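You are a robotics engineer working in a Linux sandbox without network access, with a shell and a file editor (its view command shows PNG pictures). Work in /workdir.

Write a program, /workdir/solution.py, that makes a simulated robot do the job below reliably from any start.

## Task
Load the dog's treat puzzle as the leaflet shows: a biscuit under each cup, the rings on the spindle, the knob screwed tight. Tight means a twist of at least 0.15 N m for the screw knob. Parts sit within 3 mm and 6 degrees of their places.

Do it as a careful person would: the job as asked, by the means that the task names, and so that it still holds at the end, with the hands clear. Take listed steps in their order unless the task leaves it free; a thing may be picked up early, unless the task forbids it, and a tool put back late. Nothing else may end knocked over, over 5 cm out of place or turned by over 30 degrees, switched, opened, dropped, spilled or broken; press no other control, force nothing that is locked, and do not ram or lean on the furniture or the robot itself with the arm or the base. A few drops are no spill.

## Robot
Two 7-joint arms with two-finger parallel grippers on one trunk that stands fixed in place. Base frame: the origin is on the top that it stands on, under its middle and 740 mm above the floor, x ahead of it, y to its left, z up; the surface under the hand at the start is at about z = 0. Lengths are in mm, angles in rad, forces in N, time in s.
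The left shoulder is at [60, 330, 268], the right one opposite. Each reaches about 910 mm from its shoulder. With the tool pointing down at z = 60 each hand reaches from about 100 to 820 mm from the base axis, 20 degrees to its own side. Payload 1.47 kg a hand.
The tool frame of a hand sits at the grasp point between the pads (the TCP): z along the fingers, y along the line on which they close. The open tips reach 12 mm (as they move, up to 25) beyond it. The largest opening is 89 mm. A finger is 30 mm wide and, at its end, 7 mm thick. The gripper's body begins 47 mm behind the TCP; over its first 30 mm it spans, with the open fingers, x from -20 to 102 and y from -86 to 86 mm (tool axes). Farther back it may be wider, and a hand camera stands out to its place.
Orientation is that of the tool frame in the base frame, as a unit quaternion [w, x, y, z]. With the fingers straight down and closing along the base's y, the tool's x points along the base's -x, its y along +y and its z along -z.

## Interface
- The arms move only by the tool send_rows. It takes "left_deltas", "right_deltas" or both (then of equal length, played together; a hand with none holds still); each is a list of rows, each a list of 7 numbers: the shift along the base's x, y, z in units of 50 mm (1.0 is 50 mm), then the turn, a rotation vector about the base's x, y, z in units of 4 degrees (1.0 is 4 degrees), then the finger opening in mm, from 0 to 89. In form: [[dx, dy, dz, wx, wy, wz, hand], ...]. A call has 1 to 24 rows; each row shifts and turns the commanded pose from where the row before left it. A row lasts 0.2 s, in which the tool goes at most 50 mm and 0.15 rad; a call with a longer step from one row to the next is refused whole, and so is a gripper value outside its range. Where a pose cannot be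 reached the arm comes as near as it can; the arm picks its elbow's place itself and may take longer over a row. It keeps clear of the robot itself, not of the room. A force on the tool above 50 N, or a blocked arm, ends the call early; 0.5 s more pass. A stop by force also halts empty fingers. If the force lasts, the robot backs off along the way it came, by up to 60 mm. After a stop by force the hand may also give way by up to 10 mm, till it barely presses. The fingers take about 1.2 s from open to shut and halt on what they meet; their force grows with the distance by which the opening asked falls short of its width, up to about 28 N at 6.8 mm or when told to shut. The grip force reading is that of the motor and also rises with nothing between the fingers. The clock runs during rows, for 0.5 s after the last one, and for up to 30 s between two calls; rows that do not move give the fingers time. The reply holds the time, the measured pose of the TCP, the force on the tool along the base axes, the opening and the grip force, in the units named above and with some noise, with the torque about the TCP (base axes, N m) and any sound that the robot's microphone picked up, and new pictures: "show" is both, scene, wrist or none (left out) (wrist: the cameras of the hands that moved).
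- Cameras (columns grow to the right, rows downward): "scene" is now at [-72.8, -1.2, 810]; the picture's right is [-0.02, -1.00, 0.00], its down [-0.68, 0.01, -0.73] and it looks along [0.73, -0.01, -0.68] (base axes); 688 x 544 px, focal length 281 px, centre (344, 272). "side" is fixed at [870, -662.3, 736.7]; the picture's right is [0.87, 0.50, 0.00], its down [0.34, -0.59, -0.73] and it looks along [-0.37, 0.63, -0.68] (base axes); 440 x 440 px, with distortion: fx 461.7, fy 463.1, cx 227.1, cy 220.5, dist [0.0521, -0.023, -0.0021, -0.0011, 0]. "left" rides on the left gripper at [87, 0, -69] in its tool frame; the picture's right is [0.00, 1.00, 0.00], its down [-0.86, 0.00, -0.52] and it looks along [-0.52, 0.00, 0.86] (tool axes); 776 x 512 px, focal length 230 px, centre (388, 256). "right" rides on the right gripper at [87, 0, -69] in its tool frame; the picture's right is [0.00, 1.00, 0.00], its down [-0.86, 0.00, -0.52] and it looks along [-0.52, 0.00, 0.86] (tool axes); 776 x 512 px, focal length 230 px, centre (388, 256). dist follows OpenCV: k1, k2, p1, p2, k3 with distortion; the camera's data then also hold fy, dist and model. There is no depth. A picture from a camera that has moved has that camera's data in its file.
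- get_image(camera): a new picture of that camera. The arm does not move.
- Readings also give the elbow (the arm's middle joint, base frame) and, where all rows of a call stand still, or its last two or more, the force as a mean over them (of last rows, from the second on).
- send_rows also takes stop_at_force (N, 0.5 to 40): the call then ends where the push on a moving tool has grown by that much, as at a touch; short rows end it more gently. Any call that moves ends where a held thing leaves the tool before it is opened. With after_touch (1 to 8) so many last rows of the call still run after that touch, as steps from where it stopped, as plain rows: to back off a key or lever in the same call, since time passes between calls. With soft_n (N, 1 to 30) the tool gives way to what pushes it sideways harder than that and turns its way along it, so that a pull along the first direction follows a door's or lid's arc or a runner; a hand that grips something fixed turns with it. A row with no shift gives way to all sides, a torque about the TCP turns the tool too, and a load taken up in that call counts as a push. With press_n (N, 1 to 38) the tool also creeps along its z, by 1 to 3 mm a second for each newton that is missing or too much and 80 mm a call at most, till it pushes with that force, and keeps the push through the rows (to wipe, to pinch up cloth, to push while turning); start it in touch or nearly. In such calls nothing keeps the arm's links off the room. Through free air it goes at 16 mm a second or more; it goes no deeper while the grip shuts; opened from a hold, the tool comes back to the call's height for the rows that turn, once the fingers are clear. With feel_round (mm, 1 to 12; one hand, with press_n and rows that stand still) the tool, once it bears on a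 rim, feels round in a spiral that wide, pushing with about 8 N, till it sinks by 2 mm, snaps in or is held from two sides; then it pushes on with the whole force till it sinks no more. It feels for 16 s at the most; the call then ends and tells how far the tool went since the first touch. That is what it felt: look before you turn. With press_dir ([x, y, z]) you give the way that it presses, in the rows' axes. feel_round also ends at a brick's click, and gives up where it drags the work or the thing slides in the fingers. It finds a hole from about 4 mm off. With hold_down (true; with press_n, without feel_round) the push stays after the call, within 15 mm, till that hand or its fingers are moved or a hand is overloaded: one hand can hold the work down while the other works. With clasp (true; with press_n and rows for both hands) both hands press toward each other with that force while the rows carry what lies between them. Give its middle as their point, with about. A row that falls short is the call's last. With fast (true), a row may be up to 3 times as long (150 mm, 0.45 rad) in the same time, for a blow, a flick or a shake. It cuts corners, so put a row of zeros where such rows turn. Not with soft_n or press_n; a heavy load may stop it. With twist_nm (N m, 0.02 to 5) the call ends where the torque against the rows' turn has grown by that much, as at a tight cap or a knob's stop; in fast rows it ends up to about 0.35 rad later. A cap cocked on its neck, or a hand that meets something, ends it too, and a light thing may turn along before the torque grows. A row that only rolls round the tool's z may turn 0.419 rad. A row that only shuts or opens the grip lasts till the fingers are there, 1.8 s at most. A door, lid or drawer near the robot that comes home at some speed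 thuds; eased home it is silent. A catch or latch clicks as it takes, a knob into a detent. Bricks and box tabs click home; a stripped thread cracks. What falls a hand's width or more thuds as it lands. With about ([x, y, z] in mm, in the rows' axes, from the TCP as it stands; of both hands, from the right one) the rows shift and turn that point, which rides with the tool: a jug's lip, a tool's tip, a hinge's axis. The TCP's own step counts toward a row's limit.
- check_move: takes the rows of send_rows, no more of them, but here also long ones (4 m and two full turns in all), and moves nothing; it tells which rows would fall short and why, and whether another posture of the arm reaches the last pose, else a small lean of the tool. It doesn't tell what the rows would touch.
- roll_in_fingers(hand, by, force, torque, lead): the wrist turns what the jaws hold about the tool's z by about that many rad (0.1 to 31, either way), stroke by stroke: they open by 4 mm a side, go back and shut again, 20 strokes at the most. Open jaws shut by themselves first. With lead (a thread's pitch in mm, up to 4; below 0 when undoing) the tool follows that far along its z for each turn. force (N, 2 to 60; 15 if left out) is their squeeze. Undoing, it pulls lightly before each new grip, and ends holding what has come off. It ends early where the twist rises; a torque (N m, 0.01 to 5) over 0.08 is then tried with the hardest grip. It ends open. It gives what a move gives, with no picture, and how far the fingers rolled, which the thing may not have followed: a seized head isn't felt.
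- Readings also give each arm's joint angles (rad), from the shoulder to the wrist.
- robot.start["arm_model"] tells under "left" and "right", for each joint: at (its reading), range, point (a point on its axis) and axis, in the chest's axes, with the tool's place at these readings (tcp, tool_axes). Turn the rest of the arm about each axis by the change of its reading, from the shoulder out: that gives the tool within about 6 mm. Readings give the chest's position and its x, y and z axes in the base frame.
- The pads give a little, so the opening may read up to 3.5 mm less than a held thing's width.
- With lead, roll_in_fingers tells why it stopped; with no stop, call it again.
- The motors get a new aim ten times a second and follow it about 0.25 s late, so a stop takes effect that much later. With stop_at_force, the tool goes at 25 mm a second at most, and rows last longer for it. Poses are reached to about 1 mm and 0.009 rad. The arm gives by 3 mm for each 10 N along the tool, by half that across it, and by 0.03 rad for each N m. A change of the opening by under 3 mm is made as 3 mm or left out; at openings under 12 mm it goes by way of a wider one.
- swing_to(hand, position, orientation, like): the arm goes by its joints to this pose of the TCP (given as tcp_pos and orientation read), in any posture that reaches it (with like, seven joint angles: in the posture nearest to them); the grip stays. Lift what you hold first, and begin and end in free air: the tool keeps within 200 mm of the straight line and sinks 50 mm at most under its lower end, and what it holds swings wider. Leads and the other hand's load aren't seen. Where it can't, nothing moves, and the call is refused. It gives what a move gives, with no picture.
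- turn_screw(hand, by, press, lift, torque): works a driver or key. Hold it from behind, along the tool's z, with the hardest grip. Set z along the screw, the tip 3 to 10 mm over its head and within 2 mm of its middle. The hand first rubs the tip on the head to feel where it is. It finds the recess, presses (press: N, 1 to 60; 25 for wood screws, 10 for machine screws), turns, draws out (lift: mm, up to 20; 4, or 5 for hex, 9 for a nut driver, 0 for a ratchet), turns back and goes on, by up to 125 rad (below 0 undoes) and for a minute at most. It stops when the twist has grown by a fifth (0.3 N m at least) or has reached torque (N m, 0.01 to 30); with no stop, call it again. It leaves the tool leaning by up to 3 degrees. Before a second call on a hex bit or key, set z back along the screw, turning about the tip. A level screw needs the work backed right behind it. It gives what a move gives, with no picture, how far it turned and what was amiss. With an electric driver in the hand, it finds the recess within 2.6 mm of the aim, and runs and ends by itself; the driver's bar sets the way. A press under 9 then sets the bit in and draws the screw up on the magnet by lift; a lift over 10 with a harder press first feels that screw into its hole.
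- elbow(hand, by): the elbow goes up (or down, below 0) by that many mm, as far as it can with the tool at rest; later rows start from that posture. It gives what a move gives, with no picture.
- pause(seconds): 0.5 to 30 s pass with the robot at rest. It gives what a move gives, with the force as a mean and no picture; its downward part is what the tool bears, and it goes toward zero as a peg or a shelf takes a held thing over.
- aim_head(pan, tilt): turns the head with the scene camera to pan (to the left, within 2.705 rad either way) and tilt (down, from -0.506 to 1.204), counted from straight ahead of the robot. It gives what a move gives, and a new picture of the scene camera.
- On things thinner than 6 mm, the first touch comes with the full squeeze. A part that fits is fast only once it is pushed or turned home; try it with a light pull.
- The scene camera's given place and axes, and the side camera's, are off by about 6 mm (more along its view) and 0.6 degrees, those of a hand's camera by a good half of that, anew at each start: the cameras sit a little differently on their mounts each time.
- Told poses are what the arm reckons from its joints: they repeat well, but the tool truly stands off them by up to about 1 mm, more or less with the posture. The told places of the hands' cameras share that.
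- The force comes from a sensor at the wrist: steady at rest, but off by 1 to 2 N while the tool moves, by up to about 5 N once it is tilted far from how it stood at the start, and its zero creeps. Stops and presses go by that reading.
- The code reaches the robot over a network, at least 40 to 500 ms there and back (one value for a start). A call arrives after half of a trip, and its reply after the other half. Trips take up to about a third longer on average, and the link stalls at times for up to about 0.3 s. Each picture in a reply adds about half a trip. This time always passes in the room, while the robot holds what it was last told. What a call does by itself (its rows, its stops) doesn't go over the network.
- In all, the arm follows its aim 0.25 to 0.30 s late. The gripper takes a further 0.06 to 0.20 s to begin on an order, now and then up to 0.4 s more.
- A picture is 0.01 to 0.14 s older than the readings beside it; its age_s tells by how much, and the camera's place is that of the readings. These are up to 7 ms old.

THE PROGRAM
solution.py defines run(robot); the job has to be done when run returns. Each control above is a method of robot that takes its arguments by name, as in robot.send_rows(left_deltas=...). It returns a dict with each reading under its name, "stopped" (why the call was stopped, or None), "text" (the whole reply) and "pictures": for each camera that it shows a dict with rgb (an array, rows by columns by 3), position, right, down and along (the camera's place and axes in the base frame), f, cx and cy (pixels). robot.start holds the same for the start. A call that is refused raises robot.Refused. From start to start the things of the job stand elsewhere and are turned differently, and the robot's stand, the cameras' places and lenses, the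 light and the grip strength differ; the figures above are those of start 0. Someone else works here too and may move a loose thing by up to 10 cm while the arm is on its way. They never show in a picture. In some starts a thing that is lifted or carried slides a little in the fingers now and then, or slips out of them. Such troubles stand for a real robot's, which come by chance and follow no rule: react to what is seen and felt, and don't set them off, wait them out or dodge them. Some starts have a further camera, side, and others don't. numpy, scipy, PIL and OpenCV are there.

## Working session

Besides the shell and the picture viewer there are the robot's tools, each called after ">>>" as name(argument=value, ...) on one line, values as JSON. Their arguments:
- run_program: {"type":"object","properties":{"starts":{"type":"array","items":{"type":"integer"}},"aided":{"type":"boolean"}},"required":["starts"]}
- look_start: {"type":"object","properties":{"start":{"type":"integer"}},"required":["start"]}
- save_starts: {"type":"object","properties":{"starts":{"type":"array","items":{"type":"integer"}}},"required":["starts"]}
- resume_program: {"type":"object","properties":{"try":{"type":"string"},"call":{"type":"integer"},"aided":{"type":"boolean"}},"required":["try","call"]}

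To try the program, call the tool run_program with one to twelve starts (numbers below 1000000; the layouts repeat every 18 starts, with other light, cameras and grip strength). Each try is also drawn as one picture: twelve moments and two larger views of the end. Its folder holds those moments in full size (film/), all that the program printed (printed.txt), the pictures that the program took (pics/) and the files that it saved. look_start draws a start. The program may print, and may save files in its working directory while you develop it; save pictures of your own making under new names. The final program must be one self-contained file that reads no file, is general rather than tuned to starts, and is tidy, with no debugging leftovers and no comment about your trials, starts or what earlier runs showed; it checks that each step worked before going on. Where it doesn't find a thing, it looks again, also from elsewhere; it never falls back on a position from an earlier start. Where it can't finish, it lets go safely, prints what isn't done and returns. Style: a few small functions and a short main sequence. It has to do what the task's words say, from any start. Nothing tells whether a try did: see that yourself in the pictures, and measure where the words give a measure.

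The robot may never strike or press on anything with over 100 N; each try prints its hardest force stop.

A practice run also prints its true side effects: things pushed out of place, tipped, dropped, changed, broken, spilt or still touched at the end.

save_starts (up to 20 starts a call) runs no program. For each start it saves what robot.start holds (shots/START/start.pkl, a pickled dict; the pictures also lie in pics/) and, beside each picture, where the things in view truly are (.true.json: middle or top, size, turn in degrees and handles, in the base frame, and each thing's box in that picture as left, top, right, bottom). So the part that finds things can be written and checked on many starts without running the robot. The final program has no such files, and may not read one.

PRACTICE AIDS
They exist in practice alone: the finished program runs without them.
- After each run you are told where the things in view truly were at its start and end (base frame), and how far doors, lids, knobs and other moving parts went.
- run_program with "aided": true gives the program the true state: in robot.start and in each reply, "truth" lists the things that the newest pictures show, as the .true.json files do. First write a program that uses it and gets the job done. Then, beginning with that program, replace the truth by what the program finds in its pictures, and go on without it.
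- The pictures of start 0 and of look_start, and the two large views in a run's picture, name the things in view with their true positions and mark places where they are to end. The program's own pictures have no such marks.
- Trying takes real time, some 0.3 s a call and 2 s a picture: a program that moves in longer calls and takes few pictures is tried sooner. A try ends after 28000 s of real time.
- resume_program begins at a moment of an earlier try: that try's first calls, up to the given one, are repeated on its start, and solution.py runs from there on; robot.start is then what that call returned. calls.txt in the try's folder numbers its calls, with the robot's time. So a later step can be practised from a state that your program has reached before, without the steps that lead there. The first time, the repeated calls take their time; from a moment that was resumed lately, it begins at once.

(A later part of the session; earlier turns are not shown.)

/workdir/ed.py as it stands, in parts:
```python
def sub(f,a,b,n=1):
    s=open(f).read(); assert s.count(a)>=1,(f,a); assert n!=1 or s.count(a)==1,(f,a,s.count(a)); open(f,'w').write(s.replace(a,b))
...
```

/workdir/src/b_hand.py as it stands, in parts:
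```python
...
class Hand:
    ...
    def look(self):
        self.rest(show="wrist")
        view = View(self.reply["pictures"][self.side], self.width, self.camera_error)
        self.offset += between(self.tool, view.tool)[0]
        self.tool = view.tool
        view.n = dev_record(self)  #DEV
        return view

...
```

```bash
cd /workdir && cat src/b_hand.py
```

```text
# ---------------------------------------------------------------- the hands

DOWN = pose(turn=(0, pi, 0))
CLEAR = 120             # what is higher than this passes over everything on the top
NEAREST = 370           # a searching hand keeps this far out, away from the leaflet
LIGHT_GRIP = 5.2        # N: it dents no biscuit and leaves a chew ring round


def tool_pose(position, yaw, pitch=0):
    """Fingers down; at yaw 0 the camera is on the robot's side, and pitch leans them its way."""
    return pose(position, (0, 0, yaw)) @ DOWN @ pose(turn=(0, pitch, 0))


class Hand:
    def __init__(self, robot, side):
        self.robot, self.side = robot, side
        self.sign = 1 if side == "left" else -1
        self.shoulder = np.array([60, 330 * self.sign, 268])
        self.camera_error = np.eye(4)
        self.opening = 89
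        self.held = None        # the held part, with its pose in the tool frame
        self.source = None      # the pose that it was taken from
        self.gripped = 0        # the width that it should have
        self.offset = 0         # from the told TCP to the one that the last picture implies
        self.read(robot.start)

    def read(self, reply):
        w, x, y, z = reply[f"{self.side}_orientation"]
        self.tool = pose(np.add(reply[f"{self.side}_tcp_pos"], self.offset),
                         Rotation.from_quat((x, y, z, w)).as_rotvec())
        self.width = reply[f"{self.side}_width"]
        self.squeeze = reply[f"{self.side}_grasp_force"]
        self.twist = reply[f"{self.side}_moment"][2]
        self.joints = np.array(reply[f"{self.side}_joint angles"])
        self.reply = reply
        return reply

    def send(self, steps, **options):
        """Plays (shift, turn) steps; tells whether they were stopped."""
        rows = [np.r_[np.divide(shift, 50), np.degrees(turn) / 4, self.opening].tolist()
                for shift, turn in steps]
        for n in range(0, len(rows), 24):
            deltas = {f"{self.side}_deltas": rows[n:n + 24]}
            self.read(self.robot.send_rows(**deltas, **options))
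            if self.held and not self.grips():
                raise Trouble(f"the {self.held.kind} has slipped out")
            if self.reply["stopped"]:
                log('   stop', self.reply['stopped'][:90], self.tool[:3, 3], self.reply[self.side + '_contact_force'])  #DEV
                return True
        return False

    def rest(self, rows=1, **options):
        self.send([(np.zeros(3), np.zeros(3))] * rows, **options)

    def look(self):
        self.rest(show="wrist")
        view = View(self.reply["pictures"][self.side], self.width, self.camera_error)
        self.offset += between(self.tool, view.tool)[0]
        self.tool = view.tool
        view.n = dev_record(self)  #DEV
        return view

    def set_opening(self, opening):
        self.opening = float(np.clip(opening, 0, 89))
        self.rest()

    def yaw(self, tool):
        """The tool's yaw, counted within the range of this hand's wrist."""
        middle = self.sign * radians(150)
        return middle + wrap(np.arctan2(-tool[0, 1], tool[1, 1]) - middle)

    def outward(self, point):
        """The yaw that puts the camera on the side away from the shoulder."""
        x, y = point[:2] - self.shoulder[:2]
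        return self.sign * np.clip(pi + self.sign * np.arctan2(y, x), radians(110), radians(200))

    def reaches(self, tool):
        """Whether the arm gets there with ease, and without leaning toward the leaflet."""
        axis = tool[:3, 2]
        flange = tool[:3, 3] - 247 * axis
        inward = self.shoulder - flange
        wrist = flange + 76 * unit(inward - (inward @ axis) * axis)
        return (200 < norm(wrist - self.shoulder) < 600 and self.sign * tool[1, 3] > -250
                and flange[0] > min(NEAREST - 40, tool[0, 3] - 20)
                and radians(55) < self.sign * self.yaw(tool) < radians(255))

    def steps(self, start, goal, stride):
        swing = self.yaw(goal) - self.yaw(start)
        shift, lean = between(start, nudged(goal, turn=(0, 0, -swing)))
        count = int(max(norm(shift) / stride, (abs(swing) + norm(lean)) / 0.14)) + 1
        way = [nudged(nudged(start, k * shift, k * lean), turn=(0, 0, k * swing))
               for k in np.linspace(0, 1, count + 1)]
        return [between(a, b) for a, b in zip(way, way[1:])]

    def move(self, *goals):
        way = zip((self.tool, *goals), goals)
        if self.send([step for start, goal in way for step in self.steps(start, goal, 40)]):
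            raise Trouble(f"the {self.side} arm was stopped: {self.reply['stopped']}")
        if norm(between(self.tool, goals[-1])[0]) > 8:
            raise Trouble(f"the {self.side} arm fell short")

    def feel(self, goal, stride=1.2):
        """Goes slowly toward the goal; tells how far short of it a touch came, if any."""
        touched = self.send(self.steps(self.tool, goal, stride), stop_at_force=3 if stride < 2 else 4)
        return norm(between(self.tool, goal)[0]) if touched else 0

    def carried(self, tool=None):
        return Thing(self.held.kind, (self.tool if tool is None else tool) @ self.held.T)

    def raised(self, tool, clear=CLEAR):
        """The pose, lifted till the fingers and their load are above a height."""
        lowest = apply(tool, [(-15, 0, 25), (15, 0, 25)])[:, 2].min()
        if self.held:
            lowest = min(lowest, self.carried(tool).foot[2])
        return nudged(tool, (0, 0, max(0, clear - lowest)))

    def travel(self, goal, clear=CLEAR):
        """Up, and across to above the goal."""
        self.move(self.raised(self.tool, clear), self.raised(goal, clear))
        self.lift_elbow()

    def lift_elbow(self):
        """A high elbow keeps the arm off the leaflet and its joints off their limits."""
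        if abs(self.joints[2]) > 0.7:
            self.read(self.robot.elbow(hand=self.side, by=200))

    def unwind(self):
        """Swings the shoulder back if it has turned over, since it then cannot reach across."""
        if abs(self.joints[0]) > 2:
            self.park()
            like = np.r_[self.joints[0] + self.joints[2], 0, 0, self.joints[3:]].tolist()
            log('  unwind', self.joints, self.tool[:3, 3])  #DEV
            with suppress(self.robot.Refused):
                self.read(self.robot.swing_to(
                    hand=self.side, position=self.reply[f"{self.side}_tcp_pos"],
                    orientation=self.reply[f"{self.side}_orientation"], like=like))
            log('  unwound', self.joints, self.tool[:3, 3], self.reply['stopped'])  #DEV

    def viewpoint(self, point, height):
        """The pose for looking down on a point, leaning only as much as the reach needs."""
        yaw = self.outward(np.asarray(point))
        for pitch in radians((0, 15, 30)):
            x, y, _ = point + (height * (1.3 * pitch - 0.8) + 120) * level(np.array(yaw))
            tool = tool_pose((max(x, NEAREST), y, height), yaw, pitch)
            if self.reaches(tool):
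                break
        return tool

    def park(self):
        goal = tool_pose((430, 420 * self.sign, 230), self.sign * radians(160))
        if norm(between(self.tool, goal)[0]) > 5:
            self.travel(goal)

    def grip(self, width, soft=False):
        """Shuts firmly on a hard part, and with just a few newtons on a soft one."""
        self.gripped = width
        if not soft:
            return self.set_opening(width - 10)
        asked = width - 2.6
        for attempt in range(4):
            if attempt:
                asked += np.clip((self.squeeze - LIGHT_GRIP) / 3, -1.2, 1.2)
                self.set_opening(asked + 7)
            self.set_opening(asked)
            self.rest()
            log('   squeeze', asked, self.width, self.squeeze)  #DEV
            if abs(self.squeeze - LIGHT_GRIP) < 1.8:
                return

    def grips(self):
        return self.squeeze > 1.2 and abs(self.width - self.gripped) < 7

    def set_down(self, goal):
        """Carries the held part to the goal, and lowers it till it bears."""
        self.travel(goal)
        if not self.feel(nudged(goal, (0, 0, 12)), 4):
            self.feel(nudged(goal, (0, 0, -3)))

    def let_go(self, spare=12):
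        """Opens a little and rises."""
        self.held = None
        self.set_opening(max(self.width, self.opening) + spare)
        self.move(self.raised(self.tool))


def reconcile(views, boards):
    """The camera's error and the board that best explain where each view shows the board."""
    landmarks = grid((-98, 98), (-42, 42), (BOARD_TOP, 60))
    seen = [view.project(apply(board.T, landmarks)) for view, board in zip(views, boards)]

    def unpack(x):
        return pose(x[:3], x[3:6]), pose((x[6], x[7], 0), (0, 0, x[8]))

    def misfit(x):
        error, T = unpack(x)
        return np.concatenate([x[:3] / 6, x[3:6] / 0.012] + [
            (view.project(apply(T, landmarks), view.told @ error) - pixels).ravel()
            for view, pixels in zip(views, seen)])

    T = boards[-1].T
    guess = np.r_[np.zeros(6), T[:2, 3], np.arctan2(T[1, 0], T[0, 0])]
    solved = least_squares(misfit, guess, x_scale="jac", loss="soft_l1", f_scale=0.5)
    log('calibrated', solved.x[:3], np.degrees(solved.x[3:6]), 'board', solved.x[6:8], np.degrees(solved.x[8]), 'rms', solved.fun[6:].reshape(len(views), -1).std(1))  #DEV
    if solved.fun[6:].reshape(len(views), -1).std(1).max() > 0.6:
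        raise Trouble("the puzzle board has moved between the views")
    error, T = unpack(solved.x)
    return error, Thing("board", T)


def calibrate(hand, around):
    """Finds the board, and from several views of it the camera's true place on the hand."""
    views, boards = [], []
    for yaw, height in ((70, 190), (130, 145), (190, 190), (240, 145)):
        hand.travel(tool_pose((*around[:2], height), hand.sign * radians(yaw)))
        view = hand.look()
        for rough in search_board(view, around, span(10, 2)):
            board = fit([view], rough, (10, 10, 10, 1, 1, 3))
            log('calib', view.n, board.T[:3, 3], view.likeness(board))  #DEV
            if view.likeness(board) > LIKELY:
                around = board.T[:3, 3]
                views.append(view)
                boards.append(board)
    if len(views) < 3:
        raise Trouble("the puzzle board is not to be seen")
    for _ in range(3):
        hand.camera_error, board = reconcile(views, boards)
        for view in views:
            view.camera = view.told @ hand.camera_error
        boards = [fit([view], board, (3, 3, 3, 0.5, 0.5, 1)) for view in views]
    return board
```

```bash
cd /workdir && cat src/c_task.py; cat src/z_dev.py; cat build.py; cat brief.sh
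```

```text
# ---------------------------------------------------------------- the work top

# place: the foot of the part in the board's frame; mouth: the height where it
# enters; proud: how far above its place it may stay till it is screwed down.
Step = namedtuple("Step", "kind place mouth proud", defaults=(0,))
BISCUITS = [Step("marrow biscuit", (s.x, s.y, BOARD_TOP), BOARD_TOP + 5) for s in SEATS.values()]
CUPS = [Step(f"{c} cup", (s.x, s.y, BOARD_TOP), BOARD_TOP + 8) for c, s in SEATS.items()]
RINGS = [Step(kind, (0, 0, SPINDLE_FOOT + 12 * n), SPINDLE_TOP)
         for n, kind in enumerate(("ring biscuit", "chew ring") * 2)]
KNOB = Step("screw knob", (0, 0, SPINDLE_FOOT + 48), SPINDLE_TOP, 9)
LEAFLET = [*BISCUITS, *CUPS, *RINGS, KNOB]

BOARD_LOOKOUTS = [(500, -50, 0), (500, 80, 0), (500, -180, 0)]
LOOKOUTS = {"parts tray": (520, 260, 0), "treat tray": (520, -360, 0)}
ELSEWHERE = [(x, y, 0) for x in (450, 650) for y in (-50, -330, 230)]
LEANS = [radians(angle) * level(np.array(way)) for angle in (10, 20) for way in np.arange(8) * pi / 4]


def symmetry(kind):
    """The turn after which a part looks the same, or 0 for a round one."""
    sides = KINDS[kind].shape[0].sides
    return 2 * pi / sides if sides else 0


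def standing_poses(kind):
    yaws = np.arange(0, symmetry(kind), radians(9)) if symmetry(kind) else [0]
    return [pose(turn=(0, 0, yaw)) for yaw in yaws]


def fallen_poses(kind):
    """The ways in which a part may lean or lie, each with its foot at the origin."""
    leans = (30, 60, 90) if KINDS[kind].treat else (30, 60, 90, 115, 180)
    face_down = pose(turn=(0, 0, -KINDS[kind].shape[0].phase))
    poses = [pose(turn=(0, 0, yaw)) @ pose(turn=(0, lean, 0)) @ face_down
             for yaw, lean in radians(grid(np.arange(0, 360, 15), leans))]
    return [nudged(T, -Thing(kind, T).foot) for T in poses]


def locate(views, guess, others, rise):
    """The likeness and the pose of the best match near the guess, or up to rise above it."""
    def graded(rough):
        part = fit(views, rough, (3, 3, 3, 3, 3, 6), others)
        return grade(views, part, others), part

    searches = [([guess.T] + [guess.turned(lean) for lean in LEANS], 6)]
    for poses in standing_poses(guess.kind), fallen_poses(guess.kind):
        searches.append(([nudged(T, guess.foot) for T in poses], 12))
    found = [graded(guess)]
    for poses, aside in searches:
        if max(found, key=first)[0] < SURE:
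            shifts = grid(span(aside, 2), span(aside, 2), np.arange(-4, rise + 2, 2))
            found += map(graded, candidates(views, guess.kind, poses, shifts, others))
    likeness, part = max(found, key=first)
    if likeness < SURE or part.lies:
        found.append(graded(part.flipped()))
    like, part = max(found, key=lambda match: match[0] + 0.04 * match[1].T[2, 2]); log('   locate', [v.n for v in views], part.kind, part.middle, 'moved', part.middle - guess.middle, 'tilt', np.degrees(tilt(part.T)), 'like', like, dev_true(part))  #DEV
    return max(found, key=lambda match: match[0] + 0.04 * match[1].T[2, 2])


class Bench:
    """What is known of the things on the top, and the two hands that work there."""

    def __init__(self, robot):
        self.hands = Hand(robot, "left"), Hand(robot, "right")
        self.hand = self.hands[0]
        self.board = None
        self.trays, self.loose, self.done = [], [], []
        self.bumps = []         # points where the fingers met something unseen

    def use(self, hand):
        """Makes this hand the working one, with the other out of its way."""
        for other in self.hands:
            if other is not hand:
                other.park()
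        self.hand = hand
        return hand

    def look_down_on(self, point, height):
        """A view from straight above, by the working hand if it gets there."""
        hand = self.hand
        if not hand.reaches(hand.viewpoint(point, height)):
            hand = self.use(self.hands[int(point[1] < 0)])
        hand.travel(hand.viewpoint(point, height))
        return hand.look()

    def look_twice(self, point, aside=(0, 45, 0)):
        """Two close views, from either side of a point."""
        sides = sorted((point + aside, point - aside), key=lambda p: -abs(p[1]))
        return [self.look_down_on(side, 150) for side in sides]

    def placed(self, step):
        return Thing(step.kind, self.board.T @ pose(step.place))

    def fixed(self):
        """The board, and the parts that are in their places on it."""
        return [self.board] + [self.placed(step) for step in self.done]

    def on_board(self, part):
        """The board and its load, without this part."""
        return [t for t in self.fixed() if t is self.board or norm(t.middle - part.middle) > 10]

    def around(self, part):
        """Everything that may hide some of this part."""
        return self.on_board(part) + [t for t in self.loose if norm(t.middle - part.middle) > 18]

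    def floor(self, points):
        """The height of what lies under these points: the board, a tray or the top."""
        heights = np.zeros(len(points))
        for thing in [*self.trays, self.board]:
            half, top = (150, BOARD_TOP) if thing is self.board else (85 + thing.shape[0].long, 4)
            heights[(np.abs(apply(inv(thing.T), points)[:, :2]) < (half, 85)).all(1)] = top
        return heights

    def obstacles(self, part):
        """Points on everything but this part."""
        points = [apply(self.board.T, grid(span(150, 6), span(84, 6), [BOARD_TOP]))]
        for thing in self.fixed() + self.trays + self.loose:
            if thing is not part:
                points.append(apply(thing.T, edges(thing.shape, np.array([1e3, 0, 0]))[0]))
        points = np.vstack(points + self.bumps)
        return points[norm(points[:, :2] - part.middle[:2], axis=1) > KINDS[part.kind].width / 2 - 3]

    def beside(self, part):
        """The points of those obstacles that a hand on this part could meet."""
        points = self.obstacles(part)
        return points[(norm(points - part.middle, axis=1) < 160) & (points[:, 2] > part.foot[2] + 1)]

    def track_board(self, views, steps=(), held=()):
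        """Brings the board's pose up to date. These steps' parts may be on it already."""
        def refined(guess):
            T = nudged(upright(guess.T), (0, 0, -guess.T[2, 3]))
            others = [*held, *(Thing(s.kind, T @ pose(s.place)) for s in (*self.done, *steps))]
            board = fit(views, Thing("board", T), (3, 3, 0.7, 0.15, 0.15, 2), others)
            log('   board', views[0].n, board.T[:3, 3], np.degrees(between(T, board.T)[1]), 'like', views[0].likeness(board, others))  #DEV
            return views[0].likeness(board, others), board

        if len(views[0].outline(self.board, [*held, *self.fixed()[1:]])[0]) < 130:
            return              # the hand hides too much of it to tell
        found = [refined(self.board)]
        if found[0][0] < SURE:
            found += map(refined, search_board(views[0], self.board.middle))
        likeness, board = max(found, key=first)
        if likeness < LIKELY - 0.05:
            raise Trouble("the puzzle board is not where it was")
        self.board = board

    def note(self, part):
        """Makes this the first of the loose parts, in place of what was thought to be there."""
        self.forget(part)
        self.loose.insert(0, part)

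    def forget(self, part):
        self.loose = [t for t in self.loose if norm((t.middle - part.middle)[:2]) > 15]

    def release(self):
        """Lets go, and notes the part as standing under the hand."""
        part = Thing(self.hand.held.kind, upright(self.hand.carried().T))
        part.T[:3, 3] = self.hand.carried().foot
        part.T[2, 3] = self.floor(part.T[None, :3, 3])[0]
        self.loose.insert(0, part)
        self.hand.let_go(9)

    def inspect(self, guess, views, others, rise=10):
        """The part that the views show near the guess, or None. In doubt it adds two more."""
        likeness, part = locate(views, guess, others, rise)
        if likeness < SURE:
            views += self.look_twice(guess.middle, (45, 0, 0))
            likeness, part = locate(views, guess, others, rise)
        return part if likeness > LIKELY else None

    def scan(self, view, kind, around, poses):
        """What looks like a part not yet known, in one of these poses, with its likeness."""
        spots = grid(span(210, 3), span(210, 3), [0]) + (*around[:2], 0)
        spots = spots[spots[:, 0] > NEAREST - 40]
        spots[:, 2] = self.floor(spots)
        fixed = self.fixed()
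        for rough in candidates([view], kind, poses, spots, fixed, 12):
            part = fit([view], rough, (3, 3, 2, 0.1, 0.1, 6), fixed)
            likeness = grade([view], part, fixed)
            if likeness > 0.3 and all(norm(part.middle - t.middle) > 16 for t in fixed + self.loose):
                log('   cand', view.n, kind, part.middle, np.degrees(tilt(part.T)), likeness, dev_true(part))  #DEV
                yield likeness, part

    def find_board(self, around):
        """Looks for the board near a point, and calibrates the working hand's camera on it."""
        self.board = calibrate(self.hand, around)
        return self.board

    def take_stock(self, tray):
        """Notes a tray, and those of its parts that are plain to see."""
        lookout = LOOKOUTS[tray]
        view = self.look_down_on(lookout, 200)
        self.trays += filter(None, [search_tray(view, tray, lookout)])
        for kind, count in Counter(step.kind for step in LEAFLET).items():
            if ("biscuit" in kind) == (tray == "treat tray"):
                found = sorted(self.scan(view, kind, lookout, standing_poses(kind)), key=first)
                for likeness, part in found[-count:]:
                    if likeness > SURE:
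                        self.note(part)

    def search(self, kind, around):
        """The few likeliest guesses at a part that has strayed from a point."""
        view = self.look_down_on(around, 200)
        found = [(norm((part.middle - around)[:2]) / 800 - likeness, part)
                 for poses in (standing_poses(kind), fallen_poses(kind))
                 for likeness, part in self.scan(view, kind, around, poses)]
        return [part for _, part in sorted(found, key=first)[:4]]

    def guesses(self, kind):
        """Where a part may be: as last seen, then near there, then anywhere on the top."""
        for part in [t for t in self.loose if t.kind == kind]:
            yield part
            yield from self.search(kind, part.middle)
        for lookout in (*LOOKOUTS.values(), *ELSEWHERE):
            yield from self.search(kind, lookout)

    def find(self, kind):
        """A loose part of this kind, freshly seen from several sides, and these views."""
        for guess in self.guesses(kind):
            self.loose = [t for t in self.loose if t is not guess]
            views, others = self.look_twice(guess.middle), self.around(guess)
            part = self.inspect(guess, views, others)
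            if part and all(norm(part.middle - t.middle) > 9 for t in self.fixed()[1:]):
                if tilt(part.T) < radians(6):
                    part = fit(views, Thing(kind, upright(part.T)), (3, 3, 3, 0.1, 0.1, 6), others)
                self.note(part)
                self.trays = [track_tray(views[0], tray) if norm(tray.middle - part.middle) < 200
                              else tray for tray in self.trays]
                return part, views
        raise Trouble(f"no {kind} is to be seen")


# ---------------------------------------------------------------- picking

# aside: the tool's offset along its x; spare: how much wider than the part it
# opens; lift: how much higher than usual it grips.
Grasp = namedtuple("Grasp", "yaw pitch aside spare lift", defaults=(0, 0, 14, 0))


def hold_on(part, yaw):
    """The width between the jaws, and the point that the finger tips go down to."""
    kind = KINDS[part.kind]
    if not part.lies:
        return kind.width, apply(part.T, (0, 0, kind.hold))
    across, point = level(yaw + pi / 2), apply(part.T, (0, 0, part.shape[0].z1 / 2))
    extent = (part.points - point) @ across
    point += across * (extent.min() + extent.max()) / 2
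    point[2] = max(point[2] - 14, part.foot[2] + 1.5)
    return np.ptp(extent), point


def shallowness(grasp):
    """How much higher the tips are at the part's middle than at their lowest corner."""
    return 15 * abs(np.sin(grasp.pitch)) - grasp.aside * np.sin(grasp.pitch) + grasp.lift


def grasp_pose(part, grasp):
    width, point = hold_on(part, grasp.yaw)
    tips = tool_pose(point + (0, 0, shallowness(grasp)), grasp.yaw, grasp.pitch)
    return tips @ pose((grasp.aside, 0, -tip(width)))


def clearance(tool, width, spare, obstacles):
    """The least gap between the obstacles and the hand as it opens round this width."""
    x, y, z = apply(inv(tool), obstacles).T
    end, half, gap = tip(width), (width + spare) / 2, 50
    for back, front, side, low in ((-15, 15, half + 7, end), (-15, 15, half + 14, end - 14),
                                   (-19, 19, half + 30, end - 37), (-20, 102, 86, -47)):
        out = np.array([np.maximum(back - x, x - front), np.abs(y) - side, z - low])
        gap = np.min(norm(np.maximum(out, 0), axis=0) + np.minimum(out.max(0), 0), initial=gap)
    return gap


def best_grasp(part, yaw, pitch, obstacles, lifts=(0,)):
    """The deepest and most central grasp that keeps clear of the obstacles, and its cost."""
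    width, graded = hold_on(part, yaw)[0], []
    for style in grid(span(10 + 5 * (width // 25), 5), (7, 14), lifts):
        grasp = Grasp(yaw, pitch, *style)
        gap = clearance(grasp_pose(part, grasp), width, grasp.spare, obstacles)
        graded.append((10 * np.exp(-gap / 3) + (grasp.aside / 12) ** 2 + (14 - grasp.spare) / 10
                       + 3 * abs(pitch) + np.exp((shallowness(grasp) - 4) / 1.5), grasp))
    return min(graded, key=first)


def goal_poses(bench, step):
    """The poses of a part in its place that are as good as each other."""
    yaws = np.arange(0, 2 * pi - 1e-6, symmetry(step.kind) or radians(15))
    return [bench.board.T @ pose(step.place, (0, 0, yaw)) for yaw in yaws]


def routes(bench, step, part, grasp):
    """The hands and goals that this grasp allows, with how awkward each is."""
    start = grasp_pose(part, grasp)
    for hand in bench.hands:
        for goal in goal_poses(bench, step) if hand.reaches(start) else ():
            end = goal @ inv(part.T) @ start
            if hand.reaches(end):
                turns = [wrap(hand.yaw(T) - hand.outward(T[:3, 3])) for T in (start, end)]
                yield 0.3 * norm(turns) ** 2 + 0.5 * (hand.sign * part.middle[1] < -20), hand, goal


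def plan(bench, step, part):
    """The best hand, grasp and goal for bringing the part to its place."""
    obstacles, plans = bench.beside(part), []
    for yaw, pitch in radians(grid(np.arange(0, 360, 5), (0, 10, 20, 28))):
< truncated lines 308-357 >
...-------- parts that have fallen

PITCHES = radians(np.arange(-24, 49, 6))


def plan_righting(bench, part):
    """The best hand and grasp for a part that leans or lies, and the pitch to end at."""
    obstacles, plans = bench.beside(part), []
    along = np.arctan2(-part.T[1, 2], -part.T[0, 2])
    ways = [(along + pi * (sense < 0), pitch, sense) for sense, pitch in grid((1, -1), PITCHES)]
    ways += [(along + pi / 2, 0, 0), (along - pi / 2, 0, 0)]      # by its ends, to get it free
    for yaw, pitch, sense in ways:
        last = np.clip(pitch + sense * tilt(part.T), PITCHES[0], PITCHES[-1])
        left = tilt(part.T) - abs(last - pitch)
        cost, grasp = best_grasp(part, yaw, pitch, obstacles, (0, 3, 6))
        cost += 8 * left + 6 * (left > radians(31))
        plans += [(cost + 0.5 * (hand.sign * part.middle[1] < 0), hand, grasp, last)
                  for hand in bench.hands if hand.reaches(grasp_pose(part, grasp))]
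    if not plans:
        raise Trouble(f"the fallen {part.kind} is out of reach")
    dev_plan(part, plans, obstacles)  #DEV
    return min(plans, key=first)[1:]


def free_spot(bench, pitch):
    """The tool's pose that rests the held part where there is most room, best in a tray."""
    hand = bench.hand
    obstacles, options = bench.obstacles(hand.carried()), []
    spots = grid(np.arange(440, 620, 15), hand.sign * np.arange(60, 440, 15), [0])
    spots[:, 2] = bench.floor(spots)
    for yaw in hand.sign * radians((90, 115, 140)):
        tool = tool_pose((0, 0, 0), yaw, pitch)
        tool = nudged(tool, -hand.carried(tool).foot)
        for spot in spots:
            goal = nudged(tool, spot)
            room = min(norm(obstacles[:, :2] - spot[:2], axis=1).min() - 30, 20)
            if room > 0 and hand.reaches(goal):
                room = min(room, clearance(goal, hand.gripped, 14, obstacles))
                options.append((room + 2 * spot[2] - abs(spot[1]) / 50 - abs(yaw), goal))
    if not options:
        raise Trouble(f"there is no room to stand the {hand.held.kind} up")
    log('  spot', max(options, key=first)[0], max(options, key=first)[1][:3, 3], np.degrees(hand.yaw(max(options, key=first)[1])))  #DEV
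    return max(options, key=first)[1]


def stand_up(bench, part, views):
    """Turns a fallen part as far upright as the wrist allows, and lets it settle."""
    hand, grasp, pitch = plan_righting(bench, part)
    bench.use(hand)
    pick(bench, part, views, grasp)
    hand.set_down(free_spot(bench, pitch))
    bench.release()


# ---------------------------------------------------------------- placing

def watch_held(hand, view):
    """Follows the held part where it slid in the fingers."""
    axes, expected = view.tool[:3, :3], hand.carried()
    slack = (0.1, 0.5, 2, 0.5, 2, 2)
    part = fit([view], expected, slack, axes=axes)
    near = part  #DEV
    swivels = [expected.turned(angle * axes[:, 1]) for angle in radians(span(24, 4))]
    for rough in candidates([view], part.kind, swivels, np.outer(span(10, 0.7), axes[:, 2])):
        slid = fit([view], rough, slack, axes=axes)
        if view.likeness(slid) > max(view.likeness(part) + 0.08, LIKELY):
            part = slid
    shift, turn = between(expected.T, part.T)
    log('   held', view.n, shift @ axes, np.degrees(turn @ axes), 'like', view.likeness(near), view.likeness(part), 'w', hand.width, hand.squeeze, dev_held(hand))  #DEV
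    if norm(shift) > 1.5 or norm(turn) > radians(4):
        hand.held = Thing(part.kind, inv(view.tool) @ part.T)


def seating_pose(bench, step):
    """The tool's pose that puts the held part in its place, with the least turn."""
    T = upright(bench.hand.carried().T)
    if symmetry(step.kind):
        spin = min((between(T, goal)[1] for goal in goal_poses(bench, step)), key=norm)
        T = nudged(T, turn=(0, 0, spin[2]))
    T[:3, 3] = bench.placed(step).T[:3, 3]
    return T @ inv(bench.hand.held.T)


def line_up(bench, step):
    """Brings the held part to just above its place, by sight; gives the pose to end at."""
    hand = bench.hand
    for _ in range(3):
        view = hand.look()
        watch_held(hand, view)
        bench.track_board([view], held=[hand.carried()])
        seated = seating_pose(bench, step)
        hover = nudged(seated, (0, 0, step.mouth - step.place[2] + 5))
        shift, turn = between(hand.tool, hover)
        log('   off', shift, np.degrees(turn))  #DEV
        if norm(shift[:2]) < 0.6 and abs(shift[2]) < 2 and norm(turn) < radians(0.8):
            break
        if norm(shift[:2]) > 15:
            hand.travel(hover)
        else:
            hand.move(nudged(hover, (0, 0, max(0, -shift[2]))))
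        if hand.tool[2, 3] > hover[2, 3] + 2:
            hand.feel(hover, 4)
    return seated


def insert(bench, step):
    """Lowers the held part till it bears in its place."""
    hand = bench.hand

    def blocked(seated):
        hand.feel(nudged(seated, (0, 0, -2)))
        log('  insert gap', hand.tool[2, 3] - seated[2, 3], between(hand.tool, seated)[0], hand.reply[hand.side + '_contact_force'], hand.width, hand.squeeze)  #DEV
        return hand.tool[2, 3] - seated[2, 3] > step.proud + 3.5

    for _ in range(3):
        seated = line_up(bench, step)
        if not blocked(seated):
            return
        if "biscuit" not in step.kind:
            hand.rest(2, press_n=4, feel_round=3, press_dir=[0, 0, -1])
            log('  felt', hand.reply['text'].split('head pan')[1].split('\n')[1:])  #DEV
            seated[:2, 3] = hand.tool[:2, 3]
            if not blocked(seated):
                return
        hand.move(nudged(hand.tool, (0, 0, 4)))
    raise Trouble(f"the {step.kind} does not go in")


def headroom(bench, part, goal):
    """The height at which a part is carried clear of what stands near its way."""
    points = bench.obstacles(part)
    way = np.linspace(part.T[:2, 3], goal[:2, 3], 30)
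    near = norm(points[:, None, :2] - way, axis=2).min(1) < KINDS[part.kind].width / 2 + 45
    return np.max(points[near, 2], initial=30) + 15


def load(bench, step):
    """Brings a part to its place, or at least onto its foot if it has fallen."""
    part, views = bench.find(step.kind)
    if tilt(part.T) > radians(10):
        return stand_up(bench, part, views)
    hand, grasp, goal = plan(bench, step, part)
    bench.use(hand)
    pick(bench, part, views, grasp)
    hand.travel(goal @ inv(hand.held.T), headroom(bench, part, goal))
    insert(bench, step)
    hand.let_go()


def empty_hand(bench):
    """Sets a held part back where it came from, or notes where it was lost."""
    hand = bench.hand
    try:
        if hand.held and hand.grips():
            hand.set_down(hand.source @ inv(hand.held.T))
    except Trouble:
        if hand.grips():
            hand.feel(nudged(hand.tool, (0, 0, -hand.carried().foot[2])), 4)
    if hand.held:
        bench.release()


def in_place(bench, step):
    """Whether the step's part is seen in its place. One that sits askew is noted as loose."""
    views = bench.look_twice(bench.placed(step).middle)
    bench.track_board(views, [step])
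    expected = bench.placed(step)
    guess = Thing(step.kind, nudged(expected.T, (0, 0, step.proud)))
    part = bench.inspect(guess, views, bench.on_board(guess), step.mouth - step.place[2])
    if not part:
        return False
    shift = part.middle - expected.middle
    log('  check', shift, np.degrees(tilt(part.T)))  #DEV
    if norm(shift[:2]) < 2.8 and -3 < shift[2] < 1.2 * step.proud + 2.5 and tilt(part.T) < radians(5):
        bench.forget(part)
        return True
    bench.note(part)
    return False


def attempt(action, bench, *details):
    """What the action gives; after trouble None, with the hand empty again."""
    try:
        for hand in bench.hands:
            hand.unwind()
        return action(bench, *details)
    except Trouble as trouble:
        print(f"Trying again, as {trouble}.")
        log('TROUBLE', trouble, bench.hand.tool[:3, 3]); dev_truth(bench.hand, getattr(details[0], 'kind', '') if details else '')  #DEV
        bench.hand.lift_elbow()
        empty_hand(bench)


def survey(bench):
    """Finds the board, the trays and the parts, and calibrates both cameras on the way."""
    for hand, tray in zip(bench.hands, LOOKOUTS):
        bench.use(hand)
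        likely = bench.board.middle if bench.board else BOARD_LOOKOUTS[0]
        if not any(attempt(Bench.find_board, bench, around) for around in (likely, *BOARD_LOOKOUTS)):
            raise Trouble("the puzzle board was not found")
        bench.take_stock(tray)


def complete(bench, step):
    for _ in range(8):
        log('STEP', step.kind, step.place, _, 't', bench.hand.reply['clock'], 'j1', [h.reply[h.side + '_joint angles'][0] for h in bench.hands])  #DEV
        attempt(load, bench, step)
        if attempt(in_place, bench, step):
            return bench.done.append(step)
    raise Trouble(f"the {step.kind} could not be put in its place")


def check_again(bench, steps):
    for step in steps:
        if not attempt(in_place, bench, step):
            bench.done.remove(step)
            complete(bench, step)


# ---------------------------------------------------------------- the knob

TIGHT = 0.2             # N m
THREAD = 1.75           # the spindle's pitch
STROKE = 2.8            # longer ones near the wrist's limit, where the elbow starts to wander


def bears_twist(hand):
    """Grips the knob and turns it on in small steps; tells whether it then bears TIGHT."""
    slack = hand.twist
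    hand.grip(KINDS[KNOB.kind].width)
    for _ in range(15):
        hand.send([(np.zeros(3), (0, 0, radians(-0.8)))] + [(np.zeros(3), np.zeros(3))] * 2)
        log('  twist', hand.twist - slack, hand.reply[hand.side + '_contact_force'], np.degrees(hand.yaw(hand.tool)), hand.width)  #DEV
        if hand.twist - slack > TIGHT:
            return True
    return False


def screw_down(bench):
    """Turns the knob till it stops; tells whether it is tight."""
    views = bench.look_twice(bench.placed(KNOB).middle)
    guess = Thing(KNOB.kind, nudged(bench.placed(KNOB).T, (0, 0, 6)))
    knob = bench.inspect(guess, views, bench.on_board(guess))
    if not knob or tilt(knob.T) > radians(10):
        raise Trouble("the screw knob is not on the spindle")
    hand = bench.use(bench.hands[int(knob.middle[1] < 0)])
    yaw = hand.outward(knob.middle)
    knob = reach_for(bench, Thing(KNOB.kind, upright(knob.T)), views, Grasp(yaw))
    for _ in range(20):
        hand.move(tool_pose((*knob.middle[:2], hand.tool[2, 3]), yaw + STROKE / 2))
        reply = hand.read(hand.robot.roll_in_fingers(
            hand=hand.side, by=STROKE, force=15, torque=TIGHT, lead=THREAD))
        hand.opening = hand.width
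        log('  roll', reply['clock'], hand.tool[:3, 3], reply[hand.side + '_moment'][2], hand.width, np.array(reply[hand.side + '_joint angles']), reply[hand.side + '_elbow'][2], (reply['stopped'] or '')[:40], reply['text'].split('head pan')[1].split('\n')[1:3])  #DEV
        if reply["stopped"]:
            break
    tight = bears_twist(hand)
    hand.let_go()
    return tight


def tighten(bench):
    for _ in range(3):
        if attempt(screw_down, bench) and attempt(in_place, bench, KNOB._replace(proud=0)):
            return
        check_again(bench, [KNOB])
    raise Trouble("the screw knob does not get tight")


# ---------------------------------------------------------------- the job

def clear_hands(bench):
    for retreat in (lambda: empty_hand(bench), *(hand.park for hand in bench.hands)):
        try:
            retreat()
        except (Trouble, bench.hand.robot.Refused) as trouble:
            print(f"While clearing the hands: {trouble}.")


def run(robot):
    bench = Bench(robot)
    try:
        survey(bench)
        for step in BISCUITS:
            complete(bench, step)
        check_again(bench, BISCUITS[:-1])
        for step in (*CUPS, *RINGS, KNOB):
            complete(bench, step)
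        tighten(bench)
        check_again(bench, CUPS)
        print("The puzzle is loaded and its knob is tight.")
    except (Trouble, robot.Refused) as trouble:
        left = [step.kind for step in LEAFLET if step not in bench.done]
        print(f"Stopped, as {trouble}. Not done: {', '.join(left + ['the knob checked tight'])}.")
    clear_hands(bench)
    log('END', bench.hand.reply['clock'])  #DEV


import pickle, os
np.set_printoptions(precision=2, suppress=True, linewidth=200)
_n = [0]
_truth = [[]]
def fmt(x):
    if isinstance(x, (tuple, list)): return '(' + ' '.join(fmt(y) for y in x) + ')'
    if isinstance(x, np.ndarray): return '[' + ' '.join(f'{y:.2f}' for y in x.ravel()) + ']'
    return f'{x:.2f}' if isinstance(x, (float, np.floating)) else str(x)
def log(*a):
    if __name__ == 'devlib': return print(*[fmt(x) for x in a], flush=True)
    with open('log.txt', 'a') as f: print(*[fmt(x) for x in a], file=f)
def dev_record(hand):
    _n[0] += 1
    _truth[0] = hand.reply.get('truth', [])
    r = dict(hand.reply); r['pictures'] = {k: {**p, 'rgb': cv2.imencode('.png', p['rgb'])[1]} for k, p in r['pictures'].items()}
    pickle.dump(dict(reply=r, side=hand.side, err=hand.camera_error, held=hand.held and (hand.held.kind, hand.held.T)), open(f'v{_n[0]:03d}.pkl', 'wb'))
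    return f'v{_n[0]}'
def dev_truth(hand, kind):
    if 'truth' in hand.reply:
        for t in hand.robot.get_image(camera='scene')['truth']:
            if t.get('tilt', 0) > 3 or t['name'].replace(' puzzle', '') == kind: log('   TRUTH', t['name'], t['centre'], t['yaw'], t['tilt'])
def dev_true(c, axes=np.eye(3)):
    ts = [t for t in _truth[0] if t['name'].replace(' puzzle', '') == c.kind]
    if not ts: return ''
    t = min(ts, key=lambda t: norm(np.array(t['centre']) - c.middle))
    return 'TRUE ' + fmt((np.array(t['centre']) - c.middle) @ axes) + f" tilt {t['tilt']}"
def dev_held(hand):
    return dev_true(hand.carried(), hand.tool[:3, :3])
def dev_plan(part, plans, obstacles):
    best = min(plans, key=first); g = best[2]
    log('  plan', best[0], best[1].side, np.degrees(g[:2]), g[2:], 'gap', clearance(grasp_pose(part, g), hold_on(part, g.yaw)[0], g.spare, obstacles), 'end', np.degrees(best[3]) if np.ndim(best[3]) == 0 else '')
import sys
mode=sys.argv[1] if len(sys.argv)>1 else 'dev'
src=lambda names:''.join(open(f'/workdir/src/{f}.py').read() for f in names)
import glob,os
parts=sorted(os.path.basename(p)[:-3] for p in glob.glob('/workdir/src/*.py') if 'dev' not in p)
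dev=src(parts+['z_dev'])
final=''.join(l for l in src(parts).splitlines(True) if not l.rstrip().endswith('#DEV'))
compile(dev,'dev','exec'); compile(final,'final','exec')
open('/workdir/devlib.py','w').write(dev)
if mode!='lib': open('/workdir/solution.py','w').write(final if mode=='final' else dev)
#!/bin/bash
grep "STEP\|TROUBLE\|DONE\|FAILED\|plan\|spot\|unwind" runs/$1/log.txt | sed 's/TROUBLE the/!/; s/\.00//g; s/ end *$//' | cut -c1-100 | awk '/STEP/{printf "\n%s %s #%s |", $2,$3,$7; next}{ $1=$1; printf " %s;", $0}' | cut -c1-200
```

```bash
cd /workdir && sed -n 300,362p src/c_task.py
```

```text
                turns = [wrap(hand.yaw(T) - hand.outward(T[:3, 3])) for T in (start, end)]
                yield 0.3 * norm(turns) ** 2 + 0.5 * (hand.sign * part.middle[1] < -20), hand, goal


def plan(bench, step, part):
    """The best hand, grasp and goal for bringing the part to its place."""
    obstacles, plans = bench.beside(part), []
    for yaw, pitch in radians(grid(np.arange(0, 360, 5), (0, 10, 20, 28))):
        route = min(routes(bench, step, part, Grasp(yaw, pitch)), key=first, default=None)
        if route:
            awkwardness, hand, goal = route
            cost, grasp = best_grasp(part, yaw, pitch, obstacles)
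            plans.append((cost + awkwardness, hand, grasp, goal))
    if not plans:
        raise Trouble(f"the {part.kind} is out of reach")
    dev_plan(part, plans, obstacles)  #DEV
    return min(plans, key=first)[1:]


def reach_for(bench, part, views, grasp):
    """Lowers the open fingers round a part; gives the part as it was seen on the way."""
    hand = bench.hand
    hand.opening = hold_on(part, grasp.yaw)[0] + grasp.spare
    ready = nudged(grasp_pose(part, grasp), (0, 0, 26))
    hand.travel(ready)
    if hand.feel(ready, 4) > 3:
        raise Trouble(f"something is in the way of the {part.kind}")
    view = hand.look()
    others = bench.around(part)
    seen = fit([*views, view], part, (3, 3, 3, 0.1, 0.1, 6), others)
    log('  pre', view.n, seen.T[:3, 3], between(part.T, seen.T)[0], 'like', view.likeness(seen, others), dev_true(seen))  #DEV
    if view.likeness(seen, others) < LIKELY - 0.2:
        raise Trouble(f"the {part.kind} is not where it was")
    goal = grasp_pose(seen, grasp)
    hand.move(nudged(goal, (0, 0, 24)))
    if hand.feel(goal) > 2.5:
        aside = hand.opening / 2 + 3
        bench.bumps.append(apply(hand.tool, grid((-10, 0, 10), (-aside, aside), [tip(hand.opening)])))
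        raise Trouble(f"the fingers met something beside the {part.kind}")
    return seen


def pick(bench, part, views, grasp):
    hand = bench.hand
    seen = reach_for(bench, part, views, grasp)
    hand.grip(hold_on(seen, grasp.yaw)[0], KINDS[part.kind].treat)
    held = Thing(part.kind, inv(hand.tool) @ seen.T)
    axis = held.T[:3, 2]        # the jaws centre the part and square it up
    held.T = nudged(held.turned(np.cross(axis, axis * (1, 0, 1))), (0, -held.middle[1], 0))
    hand.held, hand.source = held, seen.T
    bench.forget(part)
    bench.bumps.clear()
    log('  grip', hand.width, hand.squeeze, hand.held.T[:3, 3], hand.reply[hand.side + '_contact_force'])  #DEV
    if not hand.grips():
        raise Trouble(f"the fingers missed the {part.kind}")


# ---------------------------------------------------------------- parts that have fallen

PITCHES = radians(np.arange(-24, 49, 6))


def plan_righting(bench, part):
```

```bash
cd /workdir && cat ed.py && python3 - <<'E'
from ed import *
sub(C,"""    hand = bench.hand
    for _ in range(3):
        view = hand.look()
        watch_held""","""    hand = bench.hand
    for _ in range(4):
        view = hand.look()
        watch_held""")
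E
python3 build.py; nproc
```

```text
def sub(f,a,b,n=1):
    s=open(f).read(); assert s.count(a)>=1,(f,a); assert n!=1 or s.count(a)==1,(f,a,s.count(a)); open(f,'w').write(s.replace(a,b))
A,B,C,Z='src/a_vision.py','src/b_hand.py','src/c_task.py','src/z_dev.py'
2
```

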